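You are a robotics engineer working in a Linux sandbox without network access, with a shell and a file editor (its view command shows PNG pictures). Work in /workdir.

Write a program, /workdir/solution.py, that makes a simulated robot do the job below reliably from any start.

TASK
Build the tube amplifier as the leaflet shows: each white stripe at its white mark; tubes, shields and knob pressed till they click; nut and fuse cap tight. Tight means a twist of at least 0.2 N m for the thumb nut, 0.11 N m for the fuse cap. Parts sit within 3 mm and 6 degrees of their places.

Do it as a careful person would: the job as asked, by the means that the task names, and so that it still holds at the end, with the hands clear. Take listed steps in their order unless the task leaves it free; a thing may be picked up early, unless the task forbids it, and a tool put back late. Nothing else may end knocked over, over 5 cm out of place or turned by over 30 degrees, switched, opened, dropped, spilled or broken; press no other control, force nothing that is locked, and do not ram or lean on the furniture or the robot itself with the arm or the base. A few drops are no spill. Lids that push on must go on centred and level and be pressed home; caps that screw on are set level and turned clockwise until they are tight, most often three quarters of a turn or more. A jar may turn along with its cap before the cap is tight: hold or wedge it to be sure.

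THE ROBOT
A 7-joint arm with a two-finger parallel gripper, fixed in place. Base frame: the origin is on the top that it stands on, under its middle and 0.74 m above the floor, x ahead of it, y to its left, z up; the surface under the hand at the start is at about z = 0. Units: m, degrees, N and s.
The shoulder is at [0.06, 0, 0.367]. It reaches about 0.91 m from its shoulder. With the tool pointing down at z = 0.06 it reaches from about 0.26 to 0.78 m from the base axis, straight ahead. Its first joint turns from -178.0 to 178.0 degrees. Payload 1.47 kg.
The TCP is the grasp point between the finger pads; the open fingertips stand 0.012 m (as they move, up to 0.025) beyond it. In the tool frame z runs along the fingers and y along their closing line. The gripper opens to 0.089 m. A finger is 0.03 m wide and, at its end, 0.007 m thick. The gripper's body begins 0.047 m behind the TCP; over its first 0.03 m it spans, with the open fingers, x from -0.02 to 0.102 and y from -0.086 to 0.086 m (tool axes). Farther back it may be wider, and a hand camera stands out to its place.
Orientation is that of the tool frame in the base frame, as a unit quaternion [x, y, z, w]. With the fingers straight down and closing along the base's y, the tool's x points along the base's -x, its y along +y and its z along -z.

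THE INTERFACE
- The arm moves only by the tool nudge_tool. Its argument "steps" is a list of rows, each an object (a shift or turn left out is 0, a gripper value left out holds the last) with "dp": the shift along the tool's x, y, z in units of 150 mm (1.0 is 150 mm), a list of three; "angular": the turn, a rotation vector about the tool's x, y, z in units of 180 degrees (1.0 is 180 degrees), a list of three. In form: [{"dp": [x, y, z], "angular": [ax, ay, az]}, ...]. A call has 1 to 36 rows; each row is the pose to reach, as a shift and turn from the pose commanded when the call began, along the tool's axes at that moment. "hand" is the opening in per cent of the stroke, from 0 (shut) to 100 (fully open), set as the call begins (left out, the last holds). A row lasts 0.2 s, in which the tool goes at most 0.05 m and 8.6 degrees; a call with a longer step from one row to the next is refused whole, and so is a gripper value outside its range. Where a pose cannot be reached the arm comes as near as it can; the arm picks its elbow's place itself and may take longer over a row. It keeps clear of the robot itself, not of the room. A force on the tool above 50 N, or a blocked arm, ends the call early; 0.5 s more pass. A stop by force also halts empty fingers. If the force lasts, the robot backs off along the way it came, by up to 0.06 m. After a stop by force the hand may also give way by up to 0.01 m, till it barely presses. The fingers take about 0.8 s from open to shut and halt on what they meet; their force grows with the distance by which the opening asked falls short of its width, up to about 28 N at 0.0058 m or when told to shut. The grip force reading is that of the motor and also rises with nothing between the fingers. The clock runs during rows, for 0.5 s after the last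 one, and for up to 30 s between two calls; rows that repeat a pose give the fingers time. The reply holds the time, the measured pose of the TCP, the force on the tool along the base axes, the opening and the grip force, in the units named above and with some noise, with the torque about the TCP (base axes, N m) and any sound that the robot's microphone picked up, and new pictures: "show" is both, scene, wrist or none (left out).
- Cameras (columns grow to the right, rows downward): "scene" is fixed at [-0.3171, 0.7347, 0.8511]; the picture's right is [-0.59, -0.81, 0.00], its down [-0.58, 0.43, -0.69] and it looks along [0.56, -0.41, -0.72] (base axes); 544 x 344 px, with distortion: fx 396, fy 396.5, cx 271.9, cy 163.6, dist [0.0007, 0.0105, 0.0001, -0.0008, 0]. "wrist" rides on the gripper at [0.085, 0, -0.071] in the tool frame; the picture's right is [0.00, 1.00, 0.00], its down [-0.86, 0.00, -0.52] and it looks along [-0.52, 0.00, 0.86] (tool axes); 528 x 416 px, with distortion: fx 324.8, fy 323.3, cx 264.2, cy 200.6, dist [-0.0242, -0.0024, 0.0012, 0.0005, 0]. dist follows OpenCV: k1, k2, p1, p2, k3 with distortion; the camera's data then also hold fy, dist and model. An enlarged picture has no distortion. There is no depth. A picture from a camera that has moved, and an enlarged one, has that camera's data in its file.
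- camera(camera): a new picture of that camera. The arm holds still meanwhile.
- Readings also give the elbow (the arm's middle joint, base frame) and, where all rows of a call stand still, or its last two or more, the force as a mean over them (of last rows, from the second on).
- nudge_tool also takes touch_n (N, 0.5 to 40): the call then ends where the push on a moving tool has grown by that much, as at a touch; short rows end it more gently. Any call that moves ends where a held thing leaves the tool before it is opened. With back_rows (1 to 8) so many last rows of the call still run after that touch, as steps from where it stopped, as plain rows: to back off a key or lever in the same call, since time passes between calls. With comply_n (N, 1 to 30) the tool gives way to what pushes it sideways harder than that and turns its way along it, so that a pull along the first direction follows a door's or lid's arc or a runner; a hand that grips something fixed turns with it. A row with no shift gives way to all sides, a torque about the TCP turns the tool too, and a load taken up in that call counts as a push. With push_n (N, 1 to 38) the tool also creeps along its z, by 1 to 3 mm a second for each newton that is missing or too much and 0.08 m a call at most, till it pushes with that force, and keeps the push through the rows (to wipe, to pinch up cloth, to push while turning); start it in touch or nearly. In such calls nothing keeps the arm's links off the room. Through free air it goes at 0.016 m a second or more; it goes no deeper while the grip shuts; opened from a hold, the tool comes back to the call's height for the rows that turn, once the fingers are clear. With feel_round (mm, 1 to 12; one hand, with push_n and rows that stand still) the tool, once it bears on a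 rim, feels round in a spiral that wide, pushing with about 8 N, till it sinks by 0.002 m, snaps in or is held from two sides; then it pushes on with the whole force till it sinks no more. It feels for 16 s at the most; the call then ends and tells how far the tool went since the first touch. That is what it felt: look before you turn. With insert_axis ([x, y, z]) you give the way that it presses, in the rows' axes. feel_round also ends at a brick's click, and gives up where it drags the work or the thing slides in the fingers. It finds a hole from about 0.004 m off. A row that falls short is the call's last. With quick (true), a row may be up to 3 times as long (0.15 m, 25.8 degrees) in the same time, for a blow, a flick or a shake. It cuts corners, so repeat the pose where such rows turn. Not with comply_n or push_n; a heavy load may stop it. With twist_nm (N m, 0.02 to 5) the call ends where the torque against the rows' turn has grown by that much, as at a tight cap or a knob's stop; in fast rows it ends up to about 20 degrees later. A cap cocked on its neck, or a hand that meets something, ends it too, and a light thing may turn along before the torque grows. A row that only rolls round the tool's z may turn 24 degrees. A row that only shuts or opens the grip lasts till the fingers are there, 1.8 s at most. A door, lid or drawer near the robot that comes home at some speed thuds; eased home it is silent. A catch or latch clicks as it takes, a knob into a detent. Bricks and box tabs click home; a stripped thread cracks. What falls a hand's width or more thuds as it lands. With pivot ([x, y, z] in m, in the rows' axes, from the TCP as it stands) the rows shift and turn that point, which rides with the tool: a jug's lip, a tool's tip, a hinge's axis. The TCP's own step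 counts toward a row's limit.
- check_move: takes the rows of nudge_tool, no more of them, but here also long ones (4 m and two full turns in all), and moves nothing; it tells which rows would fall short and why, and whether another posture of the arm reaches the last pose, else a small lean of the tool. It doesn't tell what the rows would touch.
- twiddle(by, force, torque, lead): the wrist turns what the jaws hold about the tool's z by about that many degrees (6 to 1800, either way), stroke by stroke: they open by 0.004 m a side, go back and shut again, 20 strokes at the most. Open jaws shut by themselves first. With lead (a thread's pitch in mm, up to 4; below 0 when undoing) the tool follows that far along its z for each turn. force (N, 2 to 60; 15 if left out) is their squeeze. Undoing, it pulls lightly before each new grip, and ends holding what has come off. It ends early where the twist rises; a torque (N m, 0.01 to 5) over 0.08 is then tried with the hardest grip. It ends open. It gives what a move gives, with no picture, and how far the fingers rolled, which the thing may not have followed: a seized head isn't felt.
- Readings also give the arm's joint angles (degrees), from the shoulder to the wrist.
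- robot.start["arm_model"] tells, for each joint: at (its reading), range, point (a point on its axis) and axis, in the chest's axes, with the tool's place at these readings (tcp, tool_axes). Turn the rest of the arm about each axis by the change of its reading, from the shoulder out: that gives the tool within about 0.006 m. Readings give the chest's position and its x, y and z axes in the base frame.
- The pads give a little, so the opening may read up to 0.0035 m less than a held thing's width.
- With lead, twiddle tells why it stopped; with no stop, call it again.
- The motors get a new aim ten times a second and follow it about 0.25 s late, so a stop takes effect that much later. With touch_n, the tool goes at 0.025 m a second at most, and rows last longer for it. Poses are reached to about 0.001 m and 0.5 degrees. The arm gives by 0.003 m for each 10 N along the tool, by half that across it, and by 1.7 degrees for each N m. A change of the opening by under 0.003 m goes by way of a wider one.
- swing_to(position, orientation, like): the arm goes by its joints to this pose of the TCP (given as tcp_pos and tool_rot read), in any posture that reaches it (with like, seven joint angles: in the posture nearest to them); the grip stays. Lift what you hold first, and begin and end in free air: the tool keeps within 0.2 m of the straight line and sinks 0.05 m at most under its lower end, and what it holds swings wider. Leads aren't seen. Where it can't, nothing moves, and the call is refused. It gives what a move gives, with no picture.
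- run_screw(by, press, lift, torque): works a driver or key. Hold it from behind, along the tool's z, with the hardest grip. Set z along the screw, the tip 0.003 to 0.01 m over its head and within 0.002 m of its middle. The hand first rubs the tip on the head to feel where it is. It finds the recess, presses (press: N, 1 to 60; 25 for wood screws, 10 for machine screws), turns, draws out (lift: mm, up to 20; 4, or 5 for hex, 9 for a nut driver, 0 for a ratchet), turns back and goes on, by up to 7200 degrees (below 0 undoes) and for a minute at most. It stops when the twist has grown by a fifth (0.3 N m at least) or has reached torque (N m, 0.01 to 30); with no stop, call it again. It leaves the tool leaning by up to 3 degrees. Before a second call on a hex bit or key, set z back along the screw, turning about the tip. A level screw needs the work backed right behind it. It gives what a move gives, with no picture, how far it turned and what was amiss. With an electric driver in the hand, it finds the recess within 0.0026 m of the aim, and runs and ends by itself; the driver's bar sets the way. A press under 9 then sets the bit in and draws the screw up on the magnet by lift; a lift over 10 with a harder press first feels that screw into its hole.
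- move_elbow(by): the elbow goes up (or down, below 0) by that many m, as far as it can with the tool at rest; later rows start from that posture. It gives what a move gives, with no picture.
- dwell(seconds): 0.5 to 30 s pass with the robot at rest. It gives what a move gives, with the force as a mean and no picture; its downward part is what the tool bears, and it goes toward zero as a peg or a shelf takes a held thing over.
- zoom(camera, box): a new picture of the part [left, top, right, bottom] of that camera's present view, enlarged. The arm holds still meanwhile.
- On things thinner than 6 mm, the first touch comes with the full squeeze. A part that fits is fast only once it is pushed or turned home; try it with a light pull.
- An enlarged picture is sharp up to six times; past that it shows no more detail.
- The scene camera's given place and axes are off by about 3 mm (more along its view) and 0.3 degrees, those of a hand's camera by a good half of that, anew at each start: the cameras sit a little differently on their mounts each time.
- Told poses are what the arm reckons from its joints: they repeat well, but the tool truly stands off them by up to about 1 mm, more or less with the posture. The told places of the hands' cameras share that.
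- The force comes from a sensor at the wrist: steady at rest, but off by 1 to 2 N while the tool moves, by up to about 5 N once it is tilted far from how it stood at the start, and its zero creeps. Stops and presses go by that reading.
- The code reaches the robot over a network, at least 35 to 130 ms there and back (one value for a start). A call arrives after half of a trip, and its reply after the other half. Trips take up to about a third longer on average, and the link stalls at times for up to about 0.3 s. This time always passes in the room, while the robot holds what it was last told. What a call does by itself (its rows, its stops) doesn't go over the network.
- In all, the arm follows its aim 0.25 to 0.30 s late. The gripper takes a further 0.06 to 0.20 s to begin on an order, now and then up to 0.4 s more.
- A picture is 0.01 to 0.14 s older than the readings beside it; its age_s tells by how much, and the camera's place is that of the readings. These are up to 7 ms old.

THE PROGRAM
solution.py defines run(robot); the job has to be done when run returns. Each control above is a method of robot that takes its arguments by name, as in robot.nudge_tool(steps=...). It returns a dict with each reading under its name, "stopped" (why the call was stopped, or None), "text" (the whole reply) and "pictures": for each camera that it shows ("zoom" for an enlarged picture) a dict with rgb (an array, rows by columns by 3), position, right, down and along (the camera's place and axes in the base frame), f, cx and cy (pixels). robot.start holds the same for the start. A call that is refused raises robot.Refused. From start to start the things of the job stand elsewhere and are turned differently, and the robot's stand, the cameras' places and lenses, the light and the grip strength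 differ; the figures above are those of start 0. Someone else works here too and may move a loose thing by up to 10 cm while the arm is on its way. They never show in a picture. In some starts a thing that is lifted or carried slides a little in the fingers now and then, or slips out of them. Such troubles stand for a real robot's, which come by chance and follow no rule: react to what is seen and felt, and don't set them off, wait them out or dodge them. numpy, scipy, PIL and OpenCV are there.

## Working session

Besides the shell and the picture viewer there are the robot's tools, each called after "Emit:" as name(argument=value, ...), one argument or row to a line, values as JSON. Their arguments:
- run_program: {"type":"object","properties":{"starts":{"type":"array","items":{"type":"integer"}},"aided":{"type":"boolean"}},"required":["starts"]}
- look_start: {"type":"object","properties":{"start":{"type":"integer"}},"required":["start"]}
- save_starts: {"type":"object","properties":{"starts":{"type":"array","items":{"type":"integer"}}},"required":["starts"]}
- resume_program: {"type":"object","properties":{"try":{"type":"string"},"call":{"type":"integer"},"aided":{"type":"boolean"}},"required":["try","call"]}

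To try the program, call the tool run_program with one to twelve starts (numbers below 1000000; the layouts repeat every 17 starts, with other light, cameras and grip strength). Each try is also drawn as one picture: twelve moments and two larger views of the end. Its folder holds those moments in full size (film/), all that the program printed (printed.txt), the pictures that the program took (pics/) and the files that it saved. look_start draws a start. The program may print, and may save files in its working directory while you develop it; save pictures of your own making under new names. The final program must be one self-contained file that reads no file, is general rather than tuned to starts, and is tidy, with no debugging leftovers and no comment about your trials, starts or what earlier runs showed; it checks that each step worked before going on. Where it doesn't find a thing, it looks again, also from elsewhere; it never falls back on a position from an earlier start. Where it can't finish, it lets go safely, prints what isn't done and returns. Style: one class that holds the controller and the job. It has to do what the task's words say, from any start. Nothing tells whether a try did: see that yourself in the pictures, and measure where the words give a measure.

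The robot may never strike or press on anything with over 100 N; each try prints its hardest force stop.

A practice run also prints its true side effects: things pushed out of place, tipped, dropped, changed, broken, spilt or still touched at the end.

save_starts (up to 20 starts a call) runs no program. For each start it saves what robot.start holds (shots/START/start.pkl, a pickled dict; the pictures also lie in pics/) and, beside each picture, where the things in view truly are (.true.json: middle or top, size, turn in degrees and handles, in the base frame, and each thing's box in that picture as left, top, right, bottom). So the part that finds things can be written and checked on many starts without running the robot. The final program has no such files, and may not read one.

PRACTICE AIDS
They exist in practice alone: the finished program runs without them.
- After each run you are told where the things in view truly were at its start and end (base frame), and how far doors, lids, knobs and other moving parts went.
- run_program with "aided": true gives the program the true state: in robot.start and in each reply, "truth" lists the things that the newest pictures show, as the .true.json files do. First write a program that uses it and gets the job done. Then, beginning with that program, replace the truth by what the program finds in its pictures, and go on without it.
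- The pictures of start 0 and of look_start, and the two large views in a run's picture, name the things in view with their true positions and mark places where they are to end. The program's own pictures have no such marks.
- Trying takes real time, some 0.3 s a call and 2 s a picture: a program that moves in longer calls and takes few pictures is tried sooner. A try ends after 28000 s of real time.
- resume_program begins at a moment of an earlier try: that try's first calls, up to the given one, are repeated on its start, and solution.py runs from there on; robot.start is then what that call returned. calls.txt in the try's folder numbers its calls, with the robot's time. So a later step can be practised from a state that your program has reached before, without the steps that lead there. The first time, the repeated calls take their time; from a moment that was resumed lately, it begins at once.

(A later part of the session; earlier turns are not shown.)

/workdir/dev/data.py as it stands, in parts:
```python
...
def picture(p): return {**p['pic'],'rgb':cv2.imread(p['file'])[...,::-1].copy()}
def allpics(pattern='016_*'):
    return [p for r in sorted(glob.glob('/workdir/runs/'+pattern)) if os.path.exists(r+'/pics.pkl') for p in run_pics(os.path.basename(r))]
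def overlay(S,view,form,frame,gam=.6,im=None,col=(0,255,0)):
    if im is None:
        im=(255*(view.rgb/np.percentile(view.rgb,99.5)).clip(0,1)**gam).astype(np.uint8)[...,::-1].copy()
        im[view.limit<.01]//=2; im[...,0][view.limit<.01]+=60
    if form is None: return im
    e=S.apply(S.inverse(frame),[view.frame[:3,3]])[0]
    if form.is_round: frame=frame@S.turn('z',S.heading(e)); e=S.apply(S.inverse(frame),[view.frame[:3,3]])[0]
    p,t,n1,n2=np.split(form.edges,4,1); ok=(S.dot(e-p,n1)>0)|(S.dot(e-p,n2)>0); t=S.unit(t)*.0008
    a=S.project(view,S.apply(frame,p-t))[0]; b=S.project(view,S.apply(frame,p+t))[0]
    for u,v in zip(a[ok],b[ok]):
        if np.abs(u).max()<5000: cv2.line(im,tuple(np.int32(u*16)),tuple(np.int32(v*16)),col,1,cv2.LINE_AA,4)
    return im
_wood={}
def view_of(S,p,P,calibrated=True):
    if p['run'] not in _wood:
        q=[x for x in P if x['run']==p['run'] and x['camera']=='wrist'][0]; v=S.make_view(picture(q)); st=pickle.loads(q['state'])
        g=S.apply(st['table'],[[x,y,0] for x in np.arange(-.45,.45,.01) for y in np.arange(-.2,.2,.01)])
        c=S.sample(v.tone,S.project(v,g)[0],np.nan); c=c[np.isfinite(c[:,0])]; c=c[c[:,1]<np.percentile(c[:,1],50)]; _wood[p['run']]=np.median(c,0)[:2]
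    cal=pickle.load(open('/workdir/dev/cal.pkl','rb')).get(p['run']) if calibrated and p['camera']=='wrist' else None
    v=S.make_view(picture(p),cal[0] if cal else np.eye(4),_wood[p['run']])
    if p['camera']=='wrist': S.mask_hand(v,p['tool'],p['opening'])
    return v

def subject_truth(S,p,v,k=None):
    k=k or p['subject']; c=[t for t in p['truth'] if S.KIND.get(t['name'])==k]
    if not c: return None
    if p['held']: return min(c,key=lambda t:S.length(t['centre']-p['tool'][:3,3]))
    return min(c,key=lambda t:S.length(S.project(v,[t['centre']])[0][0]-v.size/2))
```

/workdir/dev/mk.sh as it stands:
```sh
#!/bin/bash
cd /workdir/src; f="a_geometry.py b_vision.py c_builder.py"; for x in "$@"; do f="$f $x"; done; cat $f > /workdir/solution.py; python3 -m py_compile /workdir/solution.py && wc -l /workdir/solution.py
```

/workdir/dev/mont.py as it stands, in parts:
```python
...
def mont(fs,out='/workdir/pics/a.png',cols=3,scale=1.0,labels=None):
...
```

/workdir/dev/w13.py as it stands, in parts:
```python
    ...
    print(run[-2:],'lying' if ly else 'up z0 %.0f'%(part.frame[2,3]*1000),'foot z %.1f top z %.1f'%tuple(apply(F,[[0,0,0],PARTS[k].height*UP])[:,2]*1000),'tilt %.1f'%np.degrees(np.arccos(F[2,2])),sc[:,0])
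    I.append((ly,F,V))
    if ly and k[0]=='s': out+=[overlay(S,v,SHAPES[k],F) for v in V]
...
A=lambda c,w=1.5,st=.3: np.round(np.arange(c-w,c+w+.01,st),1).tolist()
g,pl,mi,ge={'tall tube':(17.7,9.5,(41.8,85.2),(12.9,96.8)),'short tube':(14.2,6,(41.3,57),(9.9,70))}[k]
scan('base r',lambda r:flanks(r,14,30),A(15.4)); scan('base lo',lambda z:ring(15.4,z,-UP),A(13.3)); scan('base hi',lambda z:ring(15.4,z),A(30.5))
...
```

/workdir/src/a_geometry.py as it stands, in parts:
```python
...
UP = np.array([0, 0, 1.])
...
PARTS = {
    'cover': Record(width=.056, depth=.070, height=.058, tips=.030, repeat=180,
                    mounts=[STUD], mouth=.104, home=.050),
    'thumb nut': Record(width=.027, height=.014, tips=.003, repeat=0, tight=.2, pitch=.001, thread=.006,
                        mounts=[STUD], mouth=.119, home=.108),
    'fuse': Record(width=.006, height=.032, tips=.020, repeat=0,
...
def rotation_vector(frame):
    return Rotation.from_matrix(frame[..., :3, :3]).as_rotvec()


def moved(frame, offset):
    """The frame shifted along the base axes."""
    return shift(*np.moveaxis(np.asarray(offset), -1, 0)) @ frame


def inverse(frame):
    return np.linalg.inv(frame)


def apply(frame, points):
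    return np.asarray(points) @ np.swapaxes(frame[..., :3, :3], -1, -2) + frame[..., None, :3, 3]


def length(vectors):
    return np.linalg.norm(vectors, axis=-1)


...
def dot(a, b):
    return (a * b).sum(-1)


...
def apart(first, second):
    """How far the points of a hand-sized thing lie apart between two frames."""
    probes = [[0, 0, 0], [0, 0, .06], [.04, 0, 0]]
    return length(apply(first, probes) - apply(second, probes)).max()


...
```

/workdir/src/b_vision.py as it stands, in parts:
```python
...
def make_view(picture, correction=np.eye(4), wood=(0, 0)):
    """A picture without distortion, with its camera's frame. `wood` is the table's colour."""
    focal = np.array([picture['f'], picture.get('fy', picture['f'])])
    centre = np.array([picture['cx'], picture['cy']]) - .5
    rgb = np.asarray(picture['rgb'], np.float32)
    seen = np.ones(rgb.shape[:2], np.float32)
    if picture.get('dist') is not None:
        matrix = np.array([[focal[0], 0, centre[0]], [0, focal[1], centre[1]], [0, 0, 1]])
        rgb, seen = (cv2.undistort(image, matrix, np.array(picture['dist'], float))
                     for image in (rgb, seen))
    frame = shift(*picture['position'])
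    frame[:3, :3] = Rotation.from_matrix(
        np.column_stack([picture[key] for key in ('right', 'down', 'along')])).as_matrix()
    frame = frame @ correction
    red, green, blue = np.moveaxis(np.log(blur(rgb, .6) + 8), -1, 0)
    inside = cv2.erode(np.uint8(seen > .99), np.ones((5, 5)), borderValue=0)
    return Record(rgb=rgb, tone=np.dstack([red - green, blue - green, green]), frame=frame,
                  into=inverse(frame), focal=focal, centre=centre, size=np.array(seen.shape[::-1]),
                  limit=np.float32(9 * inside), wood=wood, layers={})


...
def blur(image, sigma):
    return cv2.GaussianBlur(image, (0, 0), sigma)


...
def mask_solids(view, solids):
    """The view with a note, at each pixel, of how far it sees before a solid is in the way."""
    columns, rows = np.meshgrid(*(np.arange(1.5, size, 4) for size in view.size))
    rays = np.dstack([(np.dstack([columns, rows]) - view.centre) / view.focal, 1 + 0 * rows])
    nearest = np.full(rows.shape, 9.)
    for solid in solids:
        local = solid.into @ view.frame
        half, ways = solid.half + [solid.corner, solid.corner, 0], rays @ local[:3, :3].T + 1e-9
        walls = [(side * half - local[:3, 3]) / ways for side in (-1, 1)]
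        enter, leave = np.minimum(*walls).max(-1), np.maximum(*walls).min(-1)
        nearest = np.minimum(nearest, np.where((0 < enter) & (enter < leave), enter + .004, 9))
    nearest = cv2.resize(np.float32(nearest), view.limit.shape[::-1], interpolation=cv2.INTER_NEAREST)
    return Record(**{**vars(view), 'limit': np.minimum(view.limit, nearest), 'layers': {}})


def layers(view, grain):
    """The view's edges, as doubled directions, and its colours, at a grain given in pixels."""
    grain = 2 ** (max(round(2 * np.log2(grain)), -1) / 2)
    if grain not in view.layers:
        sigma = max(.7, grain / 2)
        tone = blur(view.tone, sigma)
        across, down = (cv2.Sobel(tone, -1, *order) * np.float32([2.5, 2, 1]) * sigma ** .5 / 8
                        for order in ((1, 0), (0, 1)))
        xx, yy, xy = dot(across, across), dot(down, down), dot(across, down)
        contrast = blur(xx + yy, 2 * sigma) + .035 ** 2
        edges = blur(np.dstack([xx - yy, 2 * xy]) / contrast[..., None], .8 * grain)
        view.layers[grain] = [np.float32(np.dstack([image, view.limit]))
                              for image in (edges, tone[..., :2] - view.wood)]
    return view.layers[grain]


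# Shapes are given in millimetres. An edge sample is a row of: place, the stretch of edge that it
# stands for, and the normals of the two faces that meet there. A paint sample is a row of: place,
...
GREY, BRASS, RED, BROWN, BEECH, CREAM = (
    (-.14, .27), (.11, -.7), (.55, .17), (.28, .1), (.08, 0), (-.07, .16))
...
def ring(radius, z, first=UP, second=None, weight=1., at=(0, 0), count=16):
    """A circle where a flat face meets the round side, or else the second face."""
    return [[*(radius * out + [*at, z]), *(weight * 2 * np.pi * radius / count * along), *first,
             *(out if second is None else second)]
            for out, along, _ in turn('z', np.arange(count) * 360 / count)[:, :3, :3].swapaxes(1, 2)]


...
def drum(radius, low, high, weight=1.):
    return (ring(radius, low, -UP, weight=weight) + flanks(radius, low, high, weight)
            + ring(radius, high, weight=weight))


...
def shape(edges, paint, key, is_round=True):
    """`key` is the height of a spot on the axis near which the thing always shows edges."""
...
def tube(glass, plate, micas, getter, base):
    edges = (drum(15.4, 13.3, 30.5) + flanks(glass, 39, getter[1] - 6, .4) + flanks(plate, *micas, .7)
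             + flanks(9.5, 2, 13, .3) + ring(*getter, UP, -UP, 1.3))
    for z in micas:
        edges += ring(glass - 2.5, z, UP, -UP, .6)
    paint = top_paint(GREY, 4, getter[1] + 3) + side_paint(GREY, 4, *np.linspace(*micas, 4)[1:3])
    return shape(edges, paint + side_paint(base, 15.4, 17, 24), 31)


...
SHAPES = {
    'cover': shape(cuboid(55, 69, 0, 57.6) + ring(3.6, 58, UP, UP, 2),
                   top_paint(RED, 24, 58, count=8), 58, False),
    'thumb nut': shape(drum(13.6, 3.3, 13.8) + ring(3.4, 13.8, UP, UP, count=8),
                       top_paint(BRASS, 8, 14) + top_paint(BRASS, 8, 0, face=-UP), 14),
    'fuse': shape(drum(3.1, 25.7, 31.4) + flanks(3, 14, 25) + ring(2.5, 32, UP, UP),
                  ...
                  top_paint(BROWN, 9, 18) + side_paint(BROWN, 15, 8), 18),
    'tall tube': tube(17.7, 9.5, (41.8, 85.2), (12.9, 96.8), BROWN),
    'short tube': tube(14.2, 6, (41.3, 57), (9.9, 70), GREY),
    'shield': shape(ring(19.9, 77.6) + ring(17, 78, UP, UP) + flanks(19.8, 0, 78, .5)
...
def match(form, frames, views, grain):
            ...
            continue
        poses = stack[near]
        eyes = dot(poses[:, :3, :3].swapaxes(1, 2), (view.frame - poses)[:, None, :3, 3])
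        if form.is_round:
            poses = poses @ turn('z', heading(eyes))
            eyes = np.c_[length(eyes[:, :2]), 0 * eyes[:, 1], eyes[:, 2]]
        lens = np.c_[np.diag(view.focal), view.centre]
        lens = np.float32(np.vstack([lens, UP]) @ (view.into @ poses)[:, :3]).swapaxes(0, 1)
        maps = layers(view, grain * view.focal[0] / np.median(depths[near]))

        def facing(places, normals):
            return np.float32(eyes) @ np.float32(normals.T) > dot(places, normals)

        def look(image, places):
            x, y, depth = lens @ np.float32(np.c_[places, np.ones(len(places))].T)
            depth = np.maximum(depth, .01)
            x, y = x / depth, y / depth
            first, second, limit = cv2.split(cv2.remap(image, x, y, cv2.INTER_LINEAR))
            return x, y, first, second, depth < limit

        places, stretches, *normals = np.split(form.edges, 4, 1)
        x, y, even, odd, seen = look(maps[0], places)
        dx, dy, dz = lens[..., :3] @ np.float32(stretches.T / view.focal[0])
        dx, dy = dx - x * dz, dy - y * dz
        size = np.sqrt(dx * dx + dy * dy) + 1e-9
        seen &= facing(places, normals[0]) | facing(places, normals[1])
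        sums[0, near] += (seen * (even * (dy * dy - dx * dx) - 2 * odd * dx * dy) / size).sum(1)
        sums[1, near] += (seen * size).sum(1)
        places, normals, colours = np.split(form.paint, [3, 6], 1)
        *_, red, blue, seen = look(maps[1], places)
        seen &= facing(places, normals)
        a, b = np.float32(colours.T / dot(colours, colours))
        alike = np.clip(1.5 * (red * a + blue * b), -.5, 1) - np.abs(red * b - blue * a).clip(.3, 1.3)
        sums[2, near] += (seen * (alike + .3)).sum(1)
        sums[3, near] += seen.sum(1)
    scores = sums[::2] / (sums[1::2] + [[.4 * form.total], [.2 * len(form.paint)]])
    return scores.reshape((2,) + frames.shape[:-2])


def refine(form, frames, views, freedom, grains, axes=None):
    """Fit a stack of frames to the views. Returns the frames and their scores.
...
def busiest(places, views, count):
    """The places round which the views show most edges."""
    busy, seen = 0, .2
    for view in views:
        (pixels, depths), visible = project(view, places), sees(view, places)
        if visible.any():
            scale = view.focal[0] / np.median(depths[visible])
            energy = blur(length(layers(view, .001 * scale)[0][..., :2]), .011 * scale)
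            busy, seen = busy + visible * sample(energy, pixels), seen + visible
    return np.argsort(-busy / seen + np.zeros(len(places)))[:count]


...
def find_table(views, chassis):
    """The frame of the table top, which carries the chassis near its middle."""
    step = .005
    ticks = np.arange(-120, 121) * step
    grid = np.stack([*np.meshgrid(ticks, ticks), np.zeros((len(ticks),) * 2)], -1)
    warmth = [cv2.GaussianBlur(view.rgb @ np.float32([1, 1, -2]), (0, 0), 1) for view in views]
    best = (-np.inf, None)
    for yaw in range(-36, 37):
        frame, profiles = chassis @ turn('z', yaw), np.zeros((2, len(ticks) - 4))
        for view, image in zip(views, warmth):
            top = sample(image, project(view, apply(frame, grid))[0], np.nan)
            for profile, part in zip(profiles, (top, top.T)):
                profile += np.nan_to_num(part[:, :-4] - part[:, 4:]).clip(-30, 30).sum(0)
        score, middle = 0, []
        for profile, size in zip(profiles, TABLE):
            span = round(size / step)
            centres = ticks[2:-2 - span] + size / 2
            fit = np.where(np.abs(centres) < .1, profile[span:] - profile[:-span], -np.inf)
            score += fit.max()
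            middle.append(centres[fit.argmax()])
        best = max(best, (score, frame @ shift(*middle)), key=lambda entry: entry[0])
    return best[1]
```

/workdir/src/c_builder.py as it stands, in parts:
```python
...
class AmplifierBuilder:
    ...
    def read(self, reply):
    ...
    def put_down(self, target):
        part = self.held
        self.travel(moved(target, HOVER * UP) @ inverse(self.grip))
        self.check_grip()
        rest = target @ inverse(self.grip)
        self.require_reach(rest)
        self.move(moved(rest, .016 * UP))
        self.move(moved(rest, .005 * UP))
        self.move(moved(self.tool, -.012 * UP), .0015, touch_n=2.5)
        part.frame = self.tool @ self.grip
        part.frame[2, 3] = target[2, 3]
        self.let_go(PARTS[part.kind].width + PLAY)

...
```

View /workdir/pics/a.png

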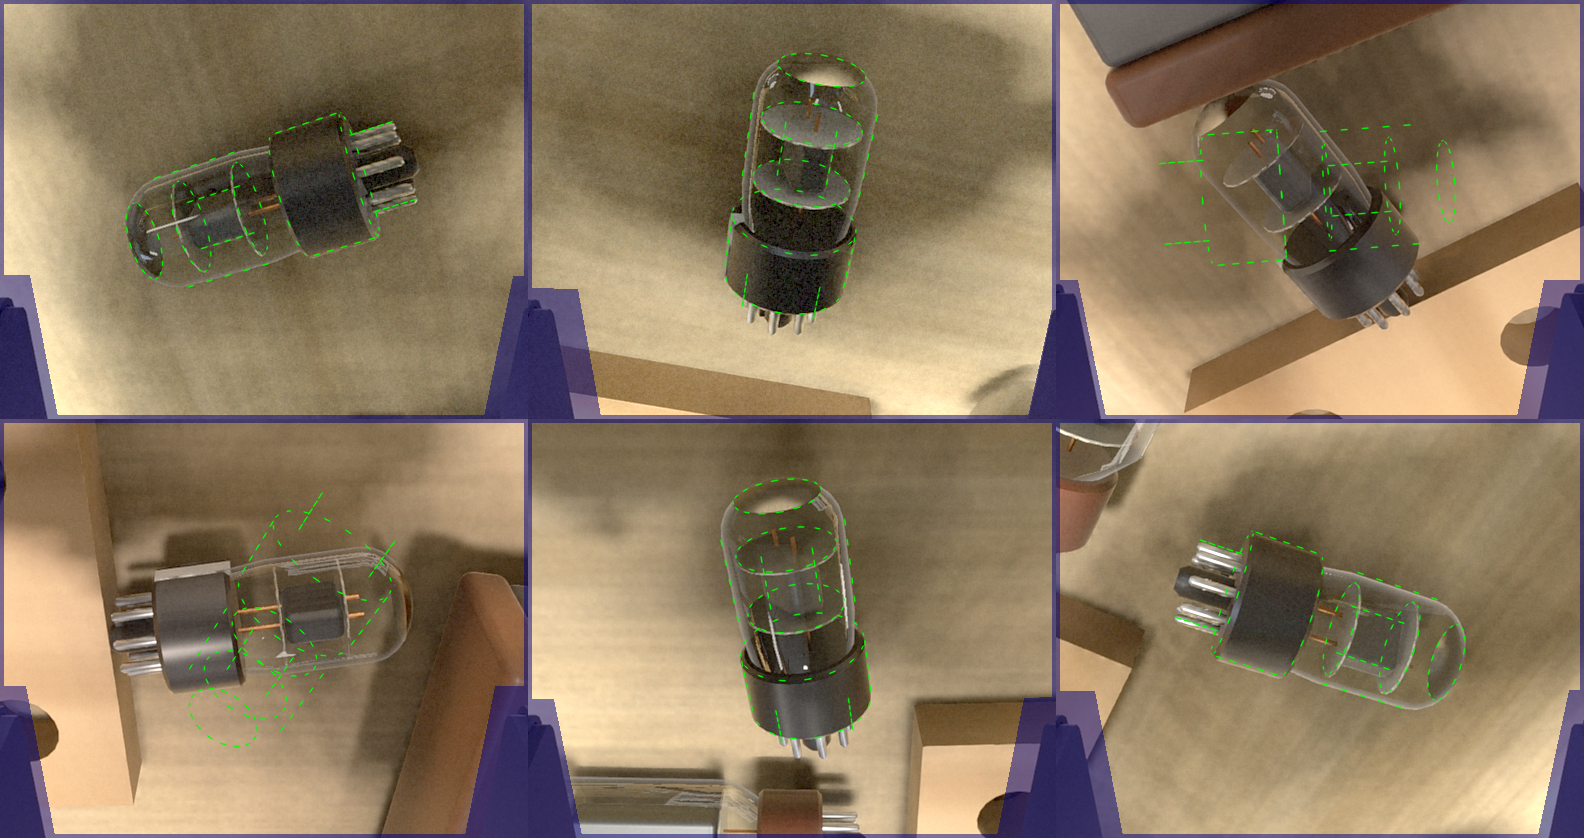

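```bash
cd /workdir && python3 - <<'EOF'
p='/workdir/src/b_vision.py'; s=open(p).read()
a=s.index("def layers("); b=s.index("# Shapes are given")
s=s[:a]+'''def edge_map(view, grain):
    """The view's edges as doubled directions, at a grain given in pixels, and its depth limit."""
    grain = 2 ** (max(round(2 * np.log2(grain)), -1) / 2)
    if grain not in view.maps:
        sigma = max(.7, grain / 2)
        tone = blur(view.tone, sigma)
        across, down = (cv2.Sobel(tone, -1, *order) * np.float32([2.5, 2, 1]) * sigma ** .5 / 8
                        for order in ((1, 0), (0, 1)))
        xx, yy, xy = dot(across, across), dot(down, down), dot(across, down)
        contrast = blur(xx + yy, 2 * sigma) + .035 ** 2
        edges = blur(np.dstack([xx - yy, 2 * xy]) / contrast[..., None], .8 * grain)
        view.maps = {**dict(list(view.maps.items())[-2:]),
                     grain: np.float32(np.dstack([edges, view.limit]))}
    return view.maps[grain]


'''+s[b:]
s=s.replace("'layers': {}","'maps': {}").replace("layers={}","maps={}")
s=s.replace("""        maps = layers(view, grain * view.focal[0] / np.median(depths[near]))
""","""        edges = edge_map(view, grain * view.focal[0] / np.median(depths[near]))
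""")
s=s.replace("""            first, second, limit = cv2.split(cv2.remap(image, x, y, cv2.INTER_LINEAR))
            return x, y, first, second, depth < limit
""","""            return x, y, depth, *cv2.split(cv2.remap(image, x, y, cv2.INTER_LINEAR))
""")
s=s.replace("x, y, even, odd, seen = look(maps[0], places)","x, y, depth, even, odd, limit = look(edges, places)")
s=s.replace("seen &= facing(places, normals[0]) | facing(places, normals[1])","seen = (depth < limit) & (facing(places, normals[0]) | facing(places, normals[1]))")
s=s.replace("""        *_, red, blue, seen = look(maps[1], places)
        seen &= facing(places, normals)
""","""        x, y, depth, red, blue, _ = look(view.tone, places)
        seen = (depth < cv2.remap(view.limit, x, y, cv2.INTER_NEAREST)) & facing(places, normals)
""")
s=s.replace("length(layers(view, .001 * scale)[0][..., :2])","length(edge_map(view, .001 * scale)[..., :2])")
s=s.replace("""    return Record(rgb=rgb, tone=np.dstack([red - green, blue - green, green]), frame=frame,
                  into=inverse(frame), focal=focal, centre=centre, size=np.array(seen.shape[::-1]),
                  limit=np.float32(9 * inside), wood=wood, maps={})""","""    return Record(tone=np.float32(np.dstack([red - green - wood[0], blue - green - wood[1], green])),
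                  frame=frame, into=inverse(frame), focal=focal, centre=centre,
                  size=np.array(seen.shape[::-1]), limit=np.float32(9 * inside), maps={})""")
s=s.replace("""    warmth = [cv2.GaussianBlur(view.rgb @ np.float32([1, 1, -2]), (0, 0), 1) for view in views]
""","""    warmth = [blur(np.exp(view.tone[..., 2]) * (view.tone[..., 0] - 2 * view.tone[..., 1]), 1)
              for view in views]
""")
s=s.replace("tube(14.2, 6, (41.3, 57), (9.9, 70), GREY)","tube(14.1, 6, (41.2, 56.5), (9.9, 70), GREY)").replace("ring(glass - 2.5, z","ring(glass - 2.1, z").replace("drum(15.4, 13.3, 30.5)","drum(15.3, 13.6, 30)")
open(p,'w').write(s)
p='/workdir/dev/data.py'; s=open(p).read()
s=s.replace("im=(255*(view.rgb/np.percentile(view.rgb,99.5))","rgb=np.exp(view.tone[...,2:]+np.dstack([view.tone[...,0]+.15,0*view.limit,view.tone[...,1]-.3]))-8; im=(255*(rgb/np.percentile(rgb,99.5))")
s=s.replace("v=S.make_view(picture(p),cal[0] if cal else np.eye(4),_wood[p['run']])","v=S.make_view(picture(p),cal[0] if cal else np.eye(4),_wood[p['run']])")
open(p,'w').write(s)
EOF
dev/mk.sh y_aided.py; sed -i 's/    I.append((ly,F,V))/    for v in V: v.maps={}\n    if sc[0,0]>.2 and (not ly or len(I)%2): I.append((ly,F,V))\n    elif ly: I.append((2,F,[]))/; s/g-2.5/g-2.1/g' dev/w13.py; python3 dev/w13.py 'tall tube'
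```

```text
1449 /workdir/solution.py
68 up z0 5 foot z 6.2 top z 107.2 tilt 0.5 [0.38 0.73]
68 lying foot z 16.3 top z 19.0 tilt 88.4 [0.38 0.57]
69 lying foot z 16.8 top z 20.4 tilt 88.0 [0.37 0.57]
69 lying foot z 16.5 top z 17.2 tilt 89.6 [0.35 0.65]
70 lying foot z 17.3 top z 17.4 tilt 89.9 [0.41 0.8 ]
70 lying foot z 15.5 top z 19.0 tilt 88.0 [0.41 0.71]
71 lying foot z 16.4 top z 18.1 tilt 89.1 [0.4  0.75]
71 up z0 5 foot z 5.5 top z 106.5 tilt 1.0 [0.39 0.64]
72 up z0 5 foot z 5.3 top z 106.3 tilt 0.6 [0.44 0.72]
72 up z0 5 foot z 5.3 top z 106.3 tilt 0.2 [0.43 0.64]
73 lying foot z 15.7 top z 19.5 tilt 87.8 [0.36 0.63]
73 lying foot z 15.7 top z 19.2 tilt 88.0 [0.37 0.83]
74 lying foot z 17.2 top z 18.7 tilt 89.1 [0.41 0.62]
74 up z0 5 foot z 5.9 top z 106.9 tilt 0.4 [0.42 0.77]
75 up z0 5 foot z 6.0 top z 107.0 tilt 0.5 [0.44 0.67]
75 lying foot z 16.5 top z 20.1 tilt 87.9 [0.31 0.62]
76 lying foot z 16.0 top z 18.5 tilt 88.6 [0.4  0.66]
76 lying foot z 16.8 top z 17.4 tilt 89.6 [0.35 0.83]
77 lying foot z 16.4 top z 20.3 tilt 87.8 [0.39 0.77]
77 up z0 5 foot z 5.6 top z 106.6 tilt 0.2 [0.43 0.68]
78 up z0 5 foot z 6.5 top z 107.5 tilt 0.4 [0.44 0.71]
78 lying foot z 15.3 top z 19.5 tilt 87.6 [0.32 0.53]
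79 up z0 5 foot z 5.8 top z 106.8 tilt 0.2 [0.44 0.71]
79 lying foot z 17.0 top z 19.5 tilt 88.6 [0.4  0.64]
80 lying foot z 15.5 top z 19.9 tilt 87.5 [0.36 0.66]
80 lying foot z 16.9 top z 18.0 tilt 89.4 [0.45 0.82]
81 lying foot z 18.0 top z 17.8 tilt 90.1 [0.36 0.65]
81 lying foot z 16.6 top z 19.3 tilt 88.5 [0.38 0.64]
82 up z0 5 foot z 5.5 top z 106.5 tilt 0.2 [0.46 0.7 ]
82 lying foot z 17.5 top z 16.4 tilt 90.6 [0.37 0.83]
83 lying foot z 14.6 top z 20.1 tilt 86.9 [0.32 0.65]
83 lying foot z 16.3 top z 19.6 tilt 88.1 [0.38 0.65]
84 lying foot z 18.8 top z 12.1 tilt 93.8 [0.37 0.78]
84 lying foot z 16.2 top z 17.8 tilt 89.1 [0.4  0.58]
base r up    15.4 [0.23 0.25 0.3  0.38 0.45 0.46 0.4  0.31 0.25 0.21 0.17]
base r lying 15.4 [0.31 0.39 0.47 0.57 0.67 0.67 0.54 0.35 0.19 0.09 0.05]
base lo up    13.3 [0.45 0.49 0.52 0.55 0.58 0.59 0.58 0.56 0.51 0.45 0.39]
base lo lying 14.2 [-0.14 -0.09 -0.03  0.05  0.13  0.22  0.29  0.32  0.32  0.27  0.18]
base hi up    32.0 [0.24 0.24 0.23 0.21 0.2  0.19 0.2  0.21 0.22 0.24 0.25]
base hi lying 29.9 [0.09 0.16 0.24 0.3  0.28 0.21 0.15 0.12 0.09 0.06 0.05]
glass up    18.0 [0.11 0.12 0.15 0.19 0.29 0.47 0.56 0.43 0.22 0.08 0.02]
glass lying 18.0 [0.48 0.48 0.46 0.45 0.51 0.64 0.69 0.57 0.38 0.22 0.11]
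plate up    10.3 [0.05 0.09 0.11 0.09 0.09 0.16 0.25 0.11 0.08 0.09 0.11]
plate lying 10.3 [0.05 0.08 0.07 0.07 0.16 0.35 0.36 0.17 0.1  0.09 0.16]
mica z up    40.6 [0.41 0.42 0.42 0.4  0.37 0.33 0.29 0.26 0.23 0.21 0.19]
mica z lying 41.2 [ 0.1   0.17  0.23  0.25  0.24  0.22  0.15  0.07  0.02  0.   -0.  ]
mica r up    15.6 [0.12 0.19 0.26 0.31 0.32 0.33 0.32 0.28 0.22 0.18 0.14]
mica r lying 15.3 [0.14 0.17 0.19 0.21 0.22 0.22 0.2  0.17 0.14 0.12 0.1 ]
mica z up    84.0 [0.44 0.44 0.43 0.39 0.35 0.32 0.28 0.25 0.22 0.21 0.2 ]
mica z lying 85.2 [0.21 0.22 0.22 0.22 0.23 0.24 0.18 0.11 0.08 0.07 0.04]
mica r up    15.3 [0.16 0.22 0.27 0.3  0.32 0.32 0.3  0.28 0.25 0.21 0.15]
mica r lying 14.1 [0.28 0.27 0.27 0.27 0.26 0.24 0.21 0.19 0.17 0.16 0.15]
getter z up    97.1 [0.16 0.21 0.29 0.39 0.51 0.62 0.65 0.61 0.51 0.42 0.33]
getter z lying 96.8 [0.15 0.17 0.19 0.23 0.28 0.32 0.32 0.28 0.27 0.28 0.27]
getter r up    12.6 [0.05 0.12 0.28 0.49 0.65 0.62 0.44 0.26 0.16 0.11 0.09]
getter r lying 12.6 [0.22 0.25 0.28 0.31 0.33 0.32 0.29 0.25 0.22 0.19 0.17]
```

```bash
cd /workdir && sed -i 's/tube(17.7, 9.5, (41.8, 85.2), (12.9, 96.8), BROWN)/tube(17.9, 10.1, (41, 84.2), (12.7, 97), BROWN)/; s/ring(glass - 2.1, z/ring(.855 * glass, z/' src/b_vision.py && dev/mk.sh y_aided.py && sed -i 's/(17.7,9.5,(41.8,85.2),(12.9,96.8))/(17.9,10.1,(41,84.2),(12.7,97))/; s/g-2.1/.855*g/g' dev/w13.py && python3 dev/w13.py 'tall tube' > dev/x/o1.txt; grep "up z" dev/x/o1.txt | awk '{printf "%s ",$7}'; echo; grep "^.. lying" dev/x/o1.txt | awk '{printf "%s/%s/%s ",$5,$8,$10}'; echo; grep -v "^[0-9]" dev/x/o1.txt
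```

```text
1449 /workdir/solution.py
6.0 5.6 5.2 5.3 5.8 5.8 6.0 6.4 5.8 5.6 
16.6/16.2/90.3 17.6/18.0/89.8 17.1/16.7/90.2 17.0/17.6/89.7 16.8/18.3/89.1 15.5/17.4/88.9 16.6/18.0/89.2 16.8/17.7/89.5 17.2/17.6/89.8 17.7/18.8/89.4 17.3/17.6/89.9 16.6/17.0/89.8 17.5/18.6/89.4 17.7/18.6/89.5 17.3/18.4/89.4 16.3/18.5/88.7 17.0/17.6/89.6 17.4/17.6/89.9 17.8/18.2/89.8 17.4/17.8/89.8 17.2/17.6/89.7 17.1/18.0/89.5 18.4/15.4/91.7 17.5/18.0/89.7 
base r up    15.4 [0.23 0.25 0.28 0.36 0.46 0.5  0.43 0.32 0.24 0.19 0.17]
base r lying 15.4 [0.31 0.38 0.47 0.59 0.7  0.71 0.56 0.32 0.15 0.06 0.02]
base lo up    13.0 [0.49 0.54 0.59 0.63 0.66 0.66 0.63 0.59 0.52 0.45 0.37]
base lo lying 13.6 [-0.09 -0.02  0.06  0.11  0.17  0.28  0.36  0.34  0.23  0.13  0.07]
base hi up    32.0 [0.22 0.21 0.19 0.18 0.17 0.17 0.18 0.2  0.22 0.24 0.25]
base hi lying 29.6 [0.2  0.27 0.3  0.29 0.24 0.17 0.09 0.05 0.03 0.03 0.03]
glass up    17.9 [ 0.12  0.14  0.17  0.24  0.41  0.59  0.53  0.29  0.1   0.02 -0.01]
glass lying 18.2 [0.49 0.49 0.46 0.41 0.52 0.8  0.83 0.51 0.19 0.06 0.02]
plate up    10.1 [0.08 0.1  0.12 0.08 0.15 0.27 0.14 0.06 0.07 0.09 0.16]
plate lying 10.1 [0.08 0.06 0.08 0.14 0.22 0.44 0.23 0.05 0.08 0.15 0.21]
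mica z up    40.4 [0.42 0.46 0.49 0.49 0.47 0.43 0.38 0.34 0.31 0.28 0.25]
mica z lying 41.0 [ 0.06  0.12  0.2   0.25  0.3   0.32  0.24  0.13  0.04 -0.   -0.02]
mica r up    15.3 [0.05 0.1  0.18 0.29 0.38 0.43 0.41 0.32 0.22 0.16 0.13]
mica r lying 15.3 [0.15 0.17 0.2  0.24 0.28 0.32 0.31 0.27 0.23 0.19 0.16]
mica z up    83.6 [0.38 0.47 0.54 0.56 0.54 0.5  0.44 0.38 0.32 0.28 0.25]
mica z lying 84.2 [0.13 0.18 0.22 0.29 0.39 0.39 0.31 0.23 0.15 0.09 0.05]
mica r up    15.3 [0.09 0.11 0.17 0.3  0.44 0.5  0.44 0.33 0.2  0.1  0.05]
mica r lying 15.3 [0.23 0.25 0.29 0.33 0.38 0.39 0.37 0.33 0.29 0.26 0.24]
getter z up    97.3 [0.18 0.23 0.32 0.45 0.61 0.74 0.76 0.66 0.52 0.39 0.3 ]
getter z lying 97.3 [0.12 0.14 0.17 0.23 0.31 0.39 0.42 0.4  0.37 0.29 0.21]
getter r up    12.7 [0.02 0.06 0.16 0.37 0.63 0.74 0.58 0.33 0.18 0.11 0.09]
getter r lying 12.7 [0.28 0.29 0.32 0.36 0.39 0.39 0.36 0.31 0.26 0.24 0.22]
```

```bash
cd /workdir && cat > dev/w14.py <<'EOF'
import sys; sys.path[:0]=['/workdir','/workdir/dev']
from data import *; import mont; from solution import *; import solution as S, collections
np.set_printoptions(precision=1,suppress=True,linewidth=200)
P=allpics('016*'); out=[];labs=[]; R=collections.defaultdict(list)
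for p in P:
    if 'check_grip' in p['who']:
        v=view_of(S,p,P); k=p['held']; F0=p['tool']@p['grip']; form=SHAPES[k]
        t=subject_truth(S,p,v,k)
        if t is None or length(t['centre']-apply(F0,[PARTS[k].height/2*UP])[0])>.012: continue
        st=np.array([moved(F0,p['tool'][:3,:3]@d) for d in ([.003,0,0],[-.003,0,0],[0,0,.004],[0,0,-.003])])
        F,sc=refine(form,st,[v],[.002,0,.002,0,2,0],(.002,.001,.0005,.0003),p['tool']); i=sc[0].argmax()
        G,sg=refine(form,F[i][None],[v],[.0005,.0005,.0005,0,0,0],(.0005,.0003),p['tool'])
        H,sh=refine(form,st,[v],[.002,0,.002,0,0,0],(.002,.001,.0005,.0003),p['tool']); j=sh[0].argmax()
        d=lambda A:p['tool'][:3,:3].T@(A-F0)[:3,3]*1000; pit=np.degrees(rotation_vector(F[i]@inverse(F0))@p['tool'][:3,1])
        tr=p['tool'][:3,:3].T@(t['centre']-apply(F0,[PARTS[k].height/2*UP])[0])*1000
        R[k].append('%s tilt %2.0f | %.2f xz %s pitch %4.1f spread %.1f | fixed %.2f %s | y %.1f | truth %s'%(p['run'][-2:],np.degrees(np.arccos(min(1,-p['grip'][2,2]))),sc[0,i],d(F[i])[::2],pit,np.sort([apart(f,F[i]) for f in F])[2]*1000,sh[0,j],d(H[j])[::2],d(G[0])[1],tr))
        if len(R[k]) in (1,) or (k[0] in 't' and len(R[k])==3): out.append(overlay(S,v,form,F[i])); labs.append(k)
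for k in R: print(k); print(*['   '+l for l in R[k][:9]],sep='\n')
mont.mont(out,cols=4,scale=.75,labels=labs)
EOF
python3 dev/w14.py
```

```text
cover
   32 tilt  0 | 0.29 xz [-0.9  3.7] pitch  1.6 spread 0.0 | fixed 0.27 [-2.1  2.2] | y 0.8 | truth [-0.6  0.5  0.2]
   37 tilt  8 | 0.29 xz [-1.7  2.4] pitch -0.0 spread 0.0 | fixed 0.29 [-1.6  2.3] | y 0.2 | truth [ 0.7  0.3 -0.5]
   38 tilt 16 | 0.38 xz [-1.2  0.7] pitch -0.9 spread 2.9 | fixed 0.39 [ 0.  -0.4] | y 0.7 | truth [0.4 0.4 0.1]
   39 tilt  0 | 0.36 xz [ 1.8 -0.1] pitch  1.6 spread 0.1 | fixed 0.35 [ 1.7 -1. ] | y 0.5 | truth [-0.1  0.4 -0.4]
   43 tilt  8 | 0.32 xz [-4.5  5.5] pitch -1.7 spread 0.8 | fixed 0.31 [-3.   4.3] | y -0.6 | truth [0.4 0.5 3.4]
   43 tilt  8 | 0.23 xz [-4.8  5. ] pitch -3.7 spread 0.0 | fixed 0.24 [3.6 1.9] | y -0.8 | truth [-0.8  0.5  3.6]
   43 tilt  8 | 0.24 xz [-4.2  3.2] pitch -0.3 spread 0.1 | fixed 0.24 [-3.9  3.4] | y -1.6 | truth [-0.6  1.1  0.3]
   47 tilt  8 | 0.39 xz [ 2.3 -0.4] pitch  1.0 spread 0.0 | fixed 0.38 [ 2.  -0.2] | y 0.3 | truth [0.6 0.2 0.2]
thumb nut
   32 tilt  0 | 0.50 xz [-3.6  1.3] pitch -0.9 spread 0.0 | fixed 0.50 [-3.2  1. ] | y 0.5 | truth [ 0.2 -0.5  0.2]
   37 tilt  8 | 0.36 xz [ 1.8 -1.1] pitch  0.8 spread 0.6 | fixed 0.36 [ 1.7 -1.1] | y 1.6 | truth [-0.2  0.5  0.4]
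   38 tilt 16 | 0.48 xz [-1.8  1.5] pitch -0.4 spread 0.0 | fixed 0.48 [-1.4  1.1] | y 0.4 | truth [ 0.5 -0.1 -0.5]
   39 tilt 25 | 0.39 xz [-9.8  9.2] pitch -4.0 spread 1.1 | fixed 0.38 [-0.2 -0.5] | y 1.4 | truth [-0.3  0.1  0.1]
   43 tilt  0 | 0.34 xz [-7.   6.3] pitch -5.0 spread 1.0 | fixed 0.36 [-2.9  2.7] | y -1.5 | truth [0.1 0.8 0.5]
   43 tilt  8 | 0.37 xz [-7.8  6.8] pitch -3.3 spread 0.0 | fixed 0.36 [-5.1  4.3] | y -1.9 | truth [-0.3  0.1  0.2]
   47 tilt  8 | 0.51 xz [ 1.4 -0. ] pitch -0.3 spread 0.1 | fixed 0.51 [ 1.7 -0.3] | y 0.3 | truth [ 1.  -0.3 -0.4]
fuse
   32 tilt  8 | 0.09 xz [-22.7  21.3] pitch -1.8 spread 41.9 | fixed 0.17 [-21.   20.4] | y -0.0 | truth [-0.4  0.   0.3]
   37 tilt 25 | 0.04 xz [4.3 1. ] pitch 18.8 spread 4.9 | fixed -0.01 [-4.2  8. ] | y 2.4 | truth [ 0.8  0.6 -0. ]
   38 tilt 25 | 0.20 xz [10.6  3.4] pitch 23.9 spread 8.4 | fixed 0.16 [-4.7 19.5] | y 0.7 | truth [-0.1  0.1 -0.1]
   39 tilt 25 | 0.08 xz [14.4 -1.7] pitch 23.2 spread 5.0 | fixed 0.05 [ 1.6 10.5] | y 1.2 | truth [-0.2 -0.  -0.1]
   43 tilt 25 | 0.15 xz [-5.1 38.1] pitch  1.9 spread 36.7 | fixed 0.18 [-10.4  38.4] | y -1.3 | truth [ 0.6  0.5 -0.6]
   47 tilt 25 | 0.24 xz [16.9 -3. ] pitch 24.7 spread 30.1 | fixed 0.22 [ 1.9 20.6] | y 0.5 | truth [ 0.6 -0.6 -1.1]
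fuse cap
   32 tilt  8 | 0.44 xz [ 1.1 -1.5] pitch -0.9 spread 0.5 | fixed 0.44 [ 1.9 -1.9] | y 0.8 | truth [ 0.7 -0.2 -0.4]
   37 tilt 25 | 0.23 xz [-0.7  0.1] pitch -1.3 spread 0.7 | fixed 0.23 [-0.7  0.6] | y 2.5 | truth [0.3 0.4 0.1]
   38 tilt 25 | 0.29 xz [ 0.1 -1.5] pitch -1.2 spread 0.2 | fixed 0.29 [-0.3 -0.5] | y -0.3 | truth [-0.5 -0.1  0. ]
   39 tilt 16 | 0.35 xz [-2.   1.4] pitch -6.6 spread 0.2 | fixed 0.33 [0.  0.2] | y 0.7 | truth [-0.   0.2  0.5]
   43 tilt  8 | 0.38 xz [ 0.6 -0.5] pitch -0.6 spread 0.6 | fixed 0.38 [ 0.8 -0.6] | y -1.5 | truth [-0.9  0.1 -0.1]
   43 tilt  0 | 0.32 xz [-3.2  1.9] pitch -4.6 spread 0.3 | fixed 0.30 [-2.7  2.2] | y -1.9 | truth [ 0.6  0.7 -0.9]
   43 tilt  0 | 0.38 xz [ 1.5 -0.7] pitch -4.9 spread 0.6 | fixed 0.35 [ 2.7 -0.8] | y -1.0 | truth [ 0.1 -0.  -0.5]
   43 tilt  0 | 0.32 xz [-2.1  0.6] pitch -6.1 spread 0.3 | fixed 0.30 [ 1.4 -1.4] | y -2.0 | truth [-0.2  0.8  0.1]
   43 tilt  0 | 0.31 xz [-3.   1.4] pitch -4.4 spread 0.4 | fixed 0.30 [-1.2  0.8] | y -2.0 | truth [ 0.3 -0.1 -0. ]
knob
   32 tilt  8 | 0.45 xz [-1.6  0.2] pitch -5.5 spread 3.9 | fixed 0.43 [ 1.  -2.1] | y -0.5 | truth [-1.   0.8 -0.5]
   37 tilt  0 | 0.40 xz [-0.9  1.9] pitch -8.0 spread 0.1 | fixed 0.37 [ 2.8 -1.2] | y 0.9 | truth [-0.5  0.3  0.5]
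   37 tilt  0 | 0.44 xz [0.2 0.8] pitch -6.8 spread 0.2 | fixed 0.39 [ 2.4 -0.8] | y 0.6 | truth [-0.5  0.2 -0.3]
   37 tilt  0 | 0.46 xz [1.1 0.3] pitch -5.5 spread 0.0 | fixed 0.42 [ 2.5 -0.7] | y 0.4 | truth [-0.4 -0.  -0.3]
   37 tilt  0 | 0.24 xz [-5.8  4.4] pitch -9.7 spread 0.6 | fixed 0.21 [ 1.8 -1.9] | y 2.2 | truth [ 0.6 -0.1 -0.1]
   37 tilt  0 | 0.22 xz [-2.7  0.6] pitch -6.6 spread 0.6 | fixed 0.20 [ 2.2 -2.8] | y 2.5 | truth [ 0.5 -0.7 -0.4]
   37 tilt  0 | 0.26 xz [-0.4 -0.4] pitch -5.8 spread 0.0 | fixed 0.22 [ 2.1 -3. ] | y 1.6 | truth [ 1.  -0.8  0.5]
   37 tilt  0 | 0.24 xz [ 0.  -1.4] pitch -5.6 spread 6.0 | fixed 0.22 [ 0.6 -1.6] | y 2.0 | truth [-0.1 -0.  -0.6]
   37 tilt  0 | 0.23 xz [-7.   3.4] pitch -10.1 spread 2.2 | fixed 0.21 [ 4.3 -6. ] | y 2.1 | truth [ 0.1  0.1 -1. ]
tall tube
   32 tilt 55 | 0.31 xz [2.6 4.7] pitch  4.2 spread 0.0 | fixed 0.23 [-5.9  6.2] | y -0.5 | truth [-0.9  0.3  1.5]
   32 tilt  8 | 0.34 xz [ 2.2 -2.4] pitch  0.4 spread 0.0 | fixed 0.34 [ 1.9 -2.5] | y 0.5 | truth [-0.3  0.5  0. ]
   37 tilt  8 | 0.18 xz [-0.3  0.8] pitch  0.5 spread 0.1 | fixed 0.18 [-1.7  1.3] | y 1.8 | truth [-0.   0.2 -0.1]
   37 tilt 55 | 0.27 xz [2.4 4. ] pitch -0.4 spread 0.9 | fixed 0.26 [3. 3.] | y 1.6 | truth [4.4 0.2 3.3]
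   37 tilt  0 | 0.35 xz [ 3.8 -1.2] pitch  0.1 spread 0.0 | fixed 0.35 [ 3.7 -1.3] | y 0.0 | truth [ 1.   0.2 -0.4]
   38 tilt  8 | 0.34 xz [ 1.  -1.5] pitch  0.5 spread 0.0 | fixed 0.34 [ 0.5 -1.5] | y 0.7 | truth [ 0.7 -0.2 -0.1]
   38 tilt  0 | 0.29 xz [ 1.2 -2. ] pitch  0.1 spread 0.1 | fixed 0.29 [ 1. -2.] | y -0.6 | truth [0.9 0.3 0. ]
   39 tilt 90 | 0.32 xz [ 0.6 -0.2] pitch  0.3 spread 0.0 | fixed 0.32 [ 0.3 -0.2] | y 0.8 | truth [-1.   0.5 -0.6]
   39 tilt 45 | 0.13 xz [23.6 10.2] pitch  5.6 spread 43.2 | fixed 0.10 [10.3  8.1] | y 1.1 | truth [ 0.  -0.5 -0.5]
short tube
   32 tilt 16 | 0.29 xz [ 0.6 -0.7] pitch -0.1 spread 0.0 | fixed 0.29 [ 0.9 -0.7] | y 1.2 | truth [0.4 0.4 0. ]
   32 tilt 25 | 0.31 xz [ 0.8 -1.7] pitch -0.8 spread 0.0 | fixed 0.32 [ 1.1 -1.8] | y -0.2 | truth [ 0.2  0.4 -0.5]
   37 tilt 16 | 0.19 xz [-0.1 -0.1] pitch -0.8 spread 0.2 | fixed 0.20 [0.1 0.1] | y 2.6 | truth [-0.6  0.3  0.8]
   37 tilt  8 | 0.14 xz [-0.1  2.3] pitch  2.6 spread 0.1 | fixed 0.14 [-2.7  2.6] | y 2.8 | truth [-0.8  0.6  0.7]
   38 tilt 25 | 0.29 xz [-1.6  0.4] pitch -0.6 spread 0.3 | fixed 0.29 [-0.9  0. ] | y -1.1 | truth [-0.4 -0.3 -0.3]
   38 tilt  8 | 0.31 xz [-0.9  0.8] pitch  0.7 spread 0.1 | fixed 0.31 [-1.   0.4] | y 0.6 | truth [-0.3  0.2  0.1]
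   39 tilt 16 | 0.27 xz [ 0.5 -0.4] pitch -0.7 spread 0.1 | fixed 0.27 [ 1.  -0.3] | y 0.7 | truth [ 0.2 -0.   0.4]
   39 tilt  8 | 0.22 xz [-0.5  0.7] pitch -0.8 spread 0.2 | fixed 0.22 [-0.2  1. ] | y 1.3 | truth [ 0.2 -0.2  0.2]
   43 tilt 25 | 0.21 xz [-2.1 -0.4] pitch -2.8 spread 0.4 | fixed 0.21 [-0.3 -0.1] | y -1.6 | truth [-0.1  0.   0.3]
shield
   32 tilt 16 | 0.52 xz [ 1.1 -0.5] pitch  0.6 spread 0.0 | fixed 0.50 [ 1.3 -1.5] | y 0.4 | truth [-0.1  0.5 -0.1]
   32 tilt 16 | 0.45 xz [ 0.2 -0.9] pitch  0.3 spread 0.1 | fixed 0.45 [-0.1 -1.1] | y 0.2 | truth [ 0.5 -0.4 -0.1]
   37 tilt 16 | 0.40 xz [ 1.7 -1.6] pitch -0.5 spread 0.1 | fixed 0.41 [ 1.8 -1.1] | y 1.9 | truth [ 0.5 -0.4  0.2]
   37 tilt  8 | 0.32 xz [-10.9   5.5] pitch -2.4 spread 12.4 | fixed 0.32 [-0.4 -0.6] | y 1.7 | truth [-0.6  0.1 -0.5]
   38 tilt 16 | 0.53 xz [ 0.5 -0.7] pitch  0.1 spread 0.0 | fixed 0.53 [ 0.4 -0.7] | y 0.6 | truth [ 0.6 -0.  -0.4]
   38 tilt  8 | 0.42 xz [-0.6 -0.8] pitch -0.2 spread 0.2 | fixed 0.42 [-0.4 -0.8] | y -0.1 | truth [ 0.1  0.3 -0. ]
   39 tilt  0 | 0.27 xz [ 5.  -0.5] pitch  2.5 spread 3.5 | fixed 0.26 [-0.   0.3] | y 0.5 | truth [-0.2 -0.9  0.2]
   39 tilt 16 | 0.46 xz [0.5 0.2] pitch  0.5 spread 0.2 | fixed 0.45 [ 0.2 -0. ] | y 1.1 | truth [ 0.4 -0.1  0.3]
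   39 tilt  8 | 0.34 xz [ 0.5 -0. ] pitch  0.2 spread 2.1 | fixed 0.34 [ 0.4 -0. ] | y 1.0 | truth [ 0.  -0.3  0.5]
```

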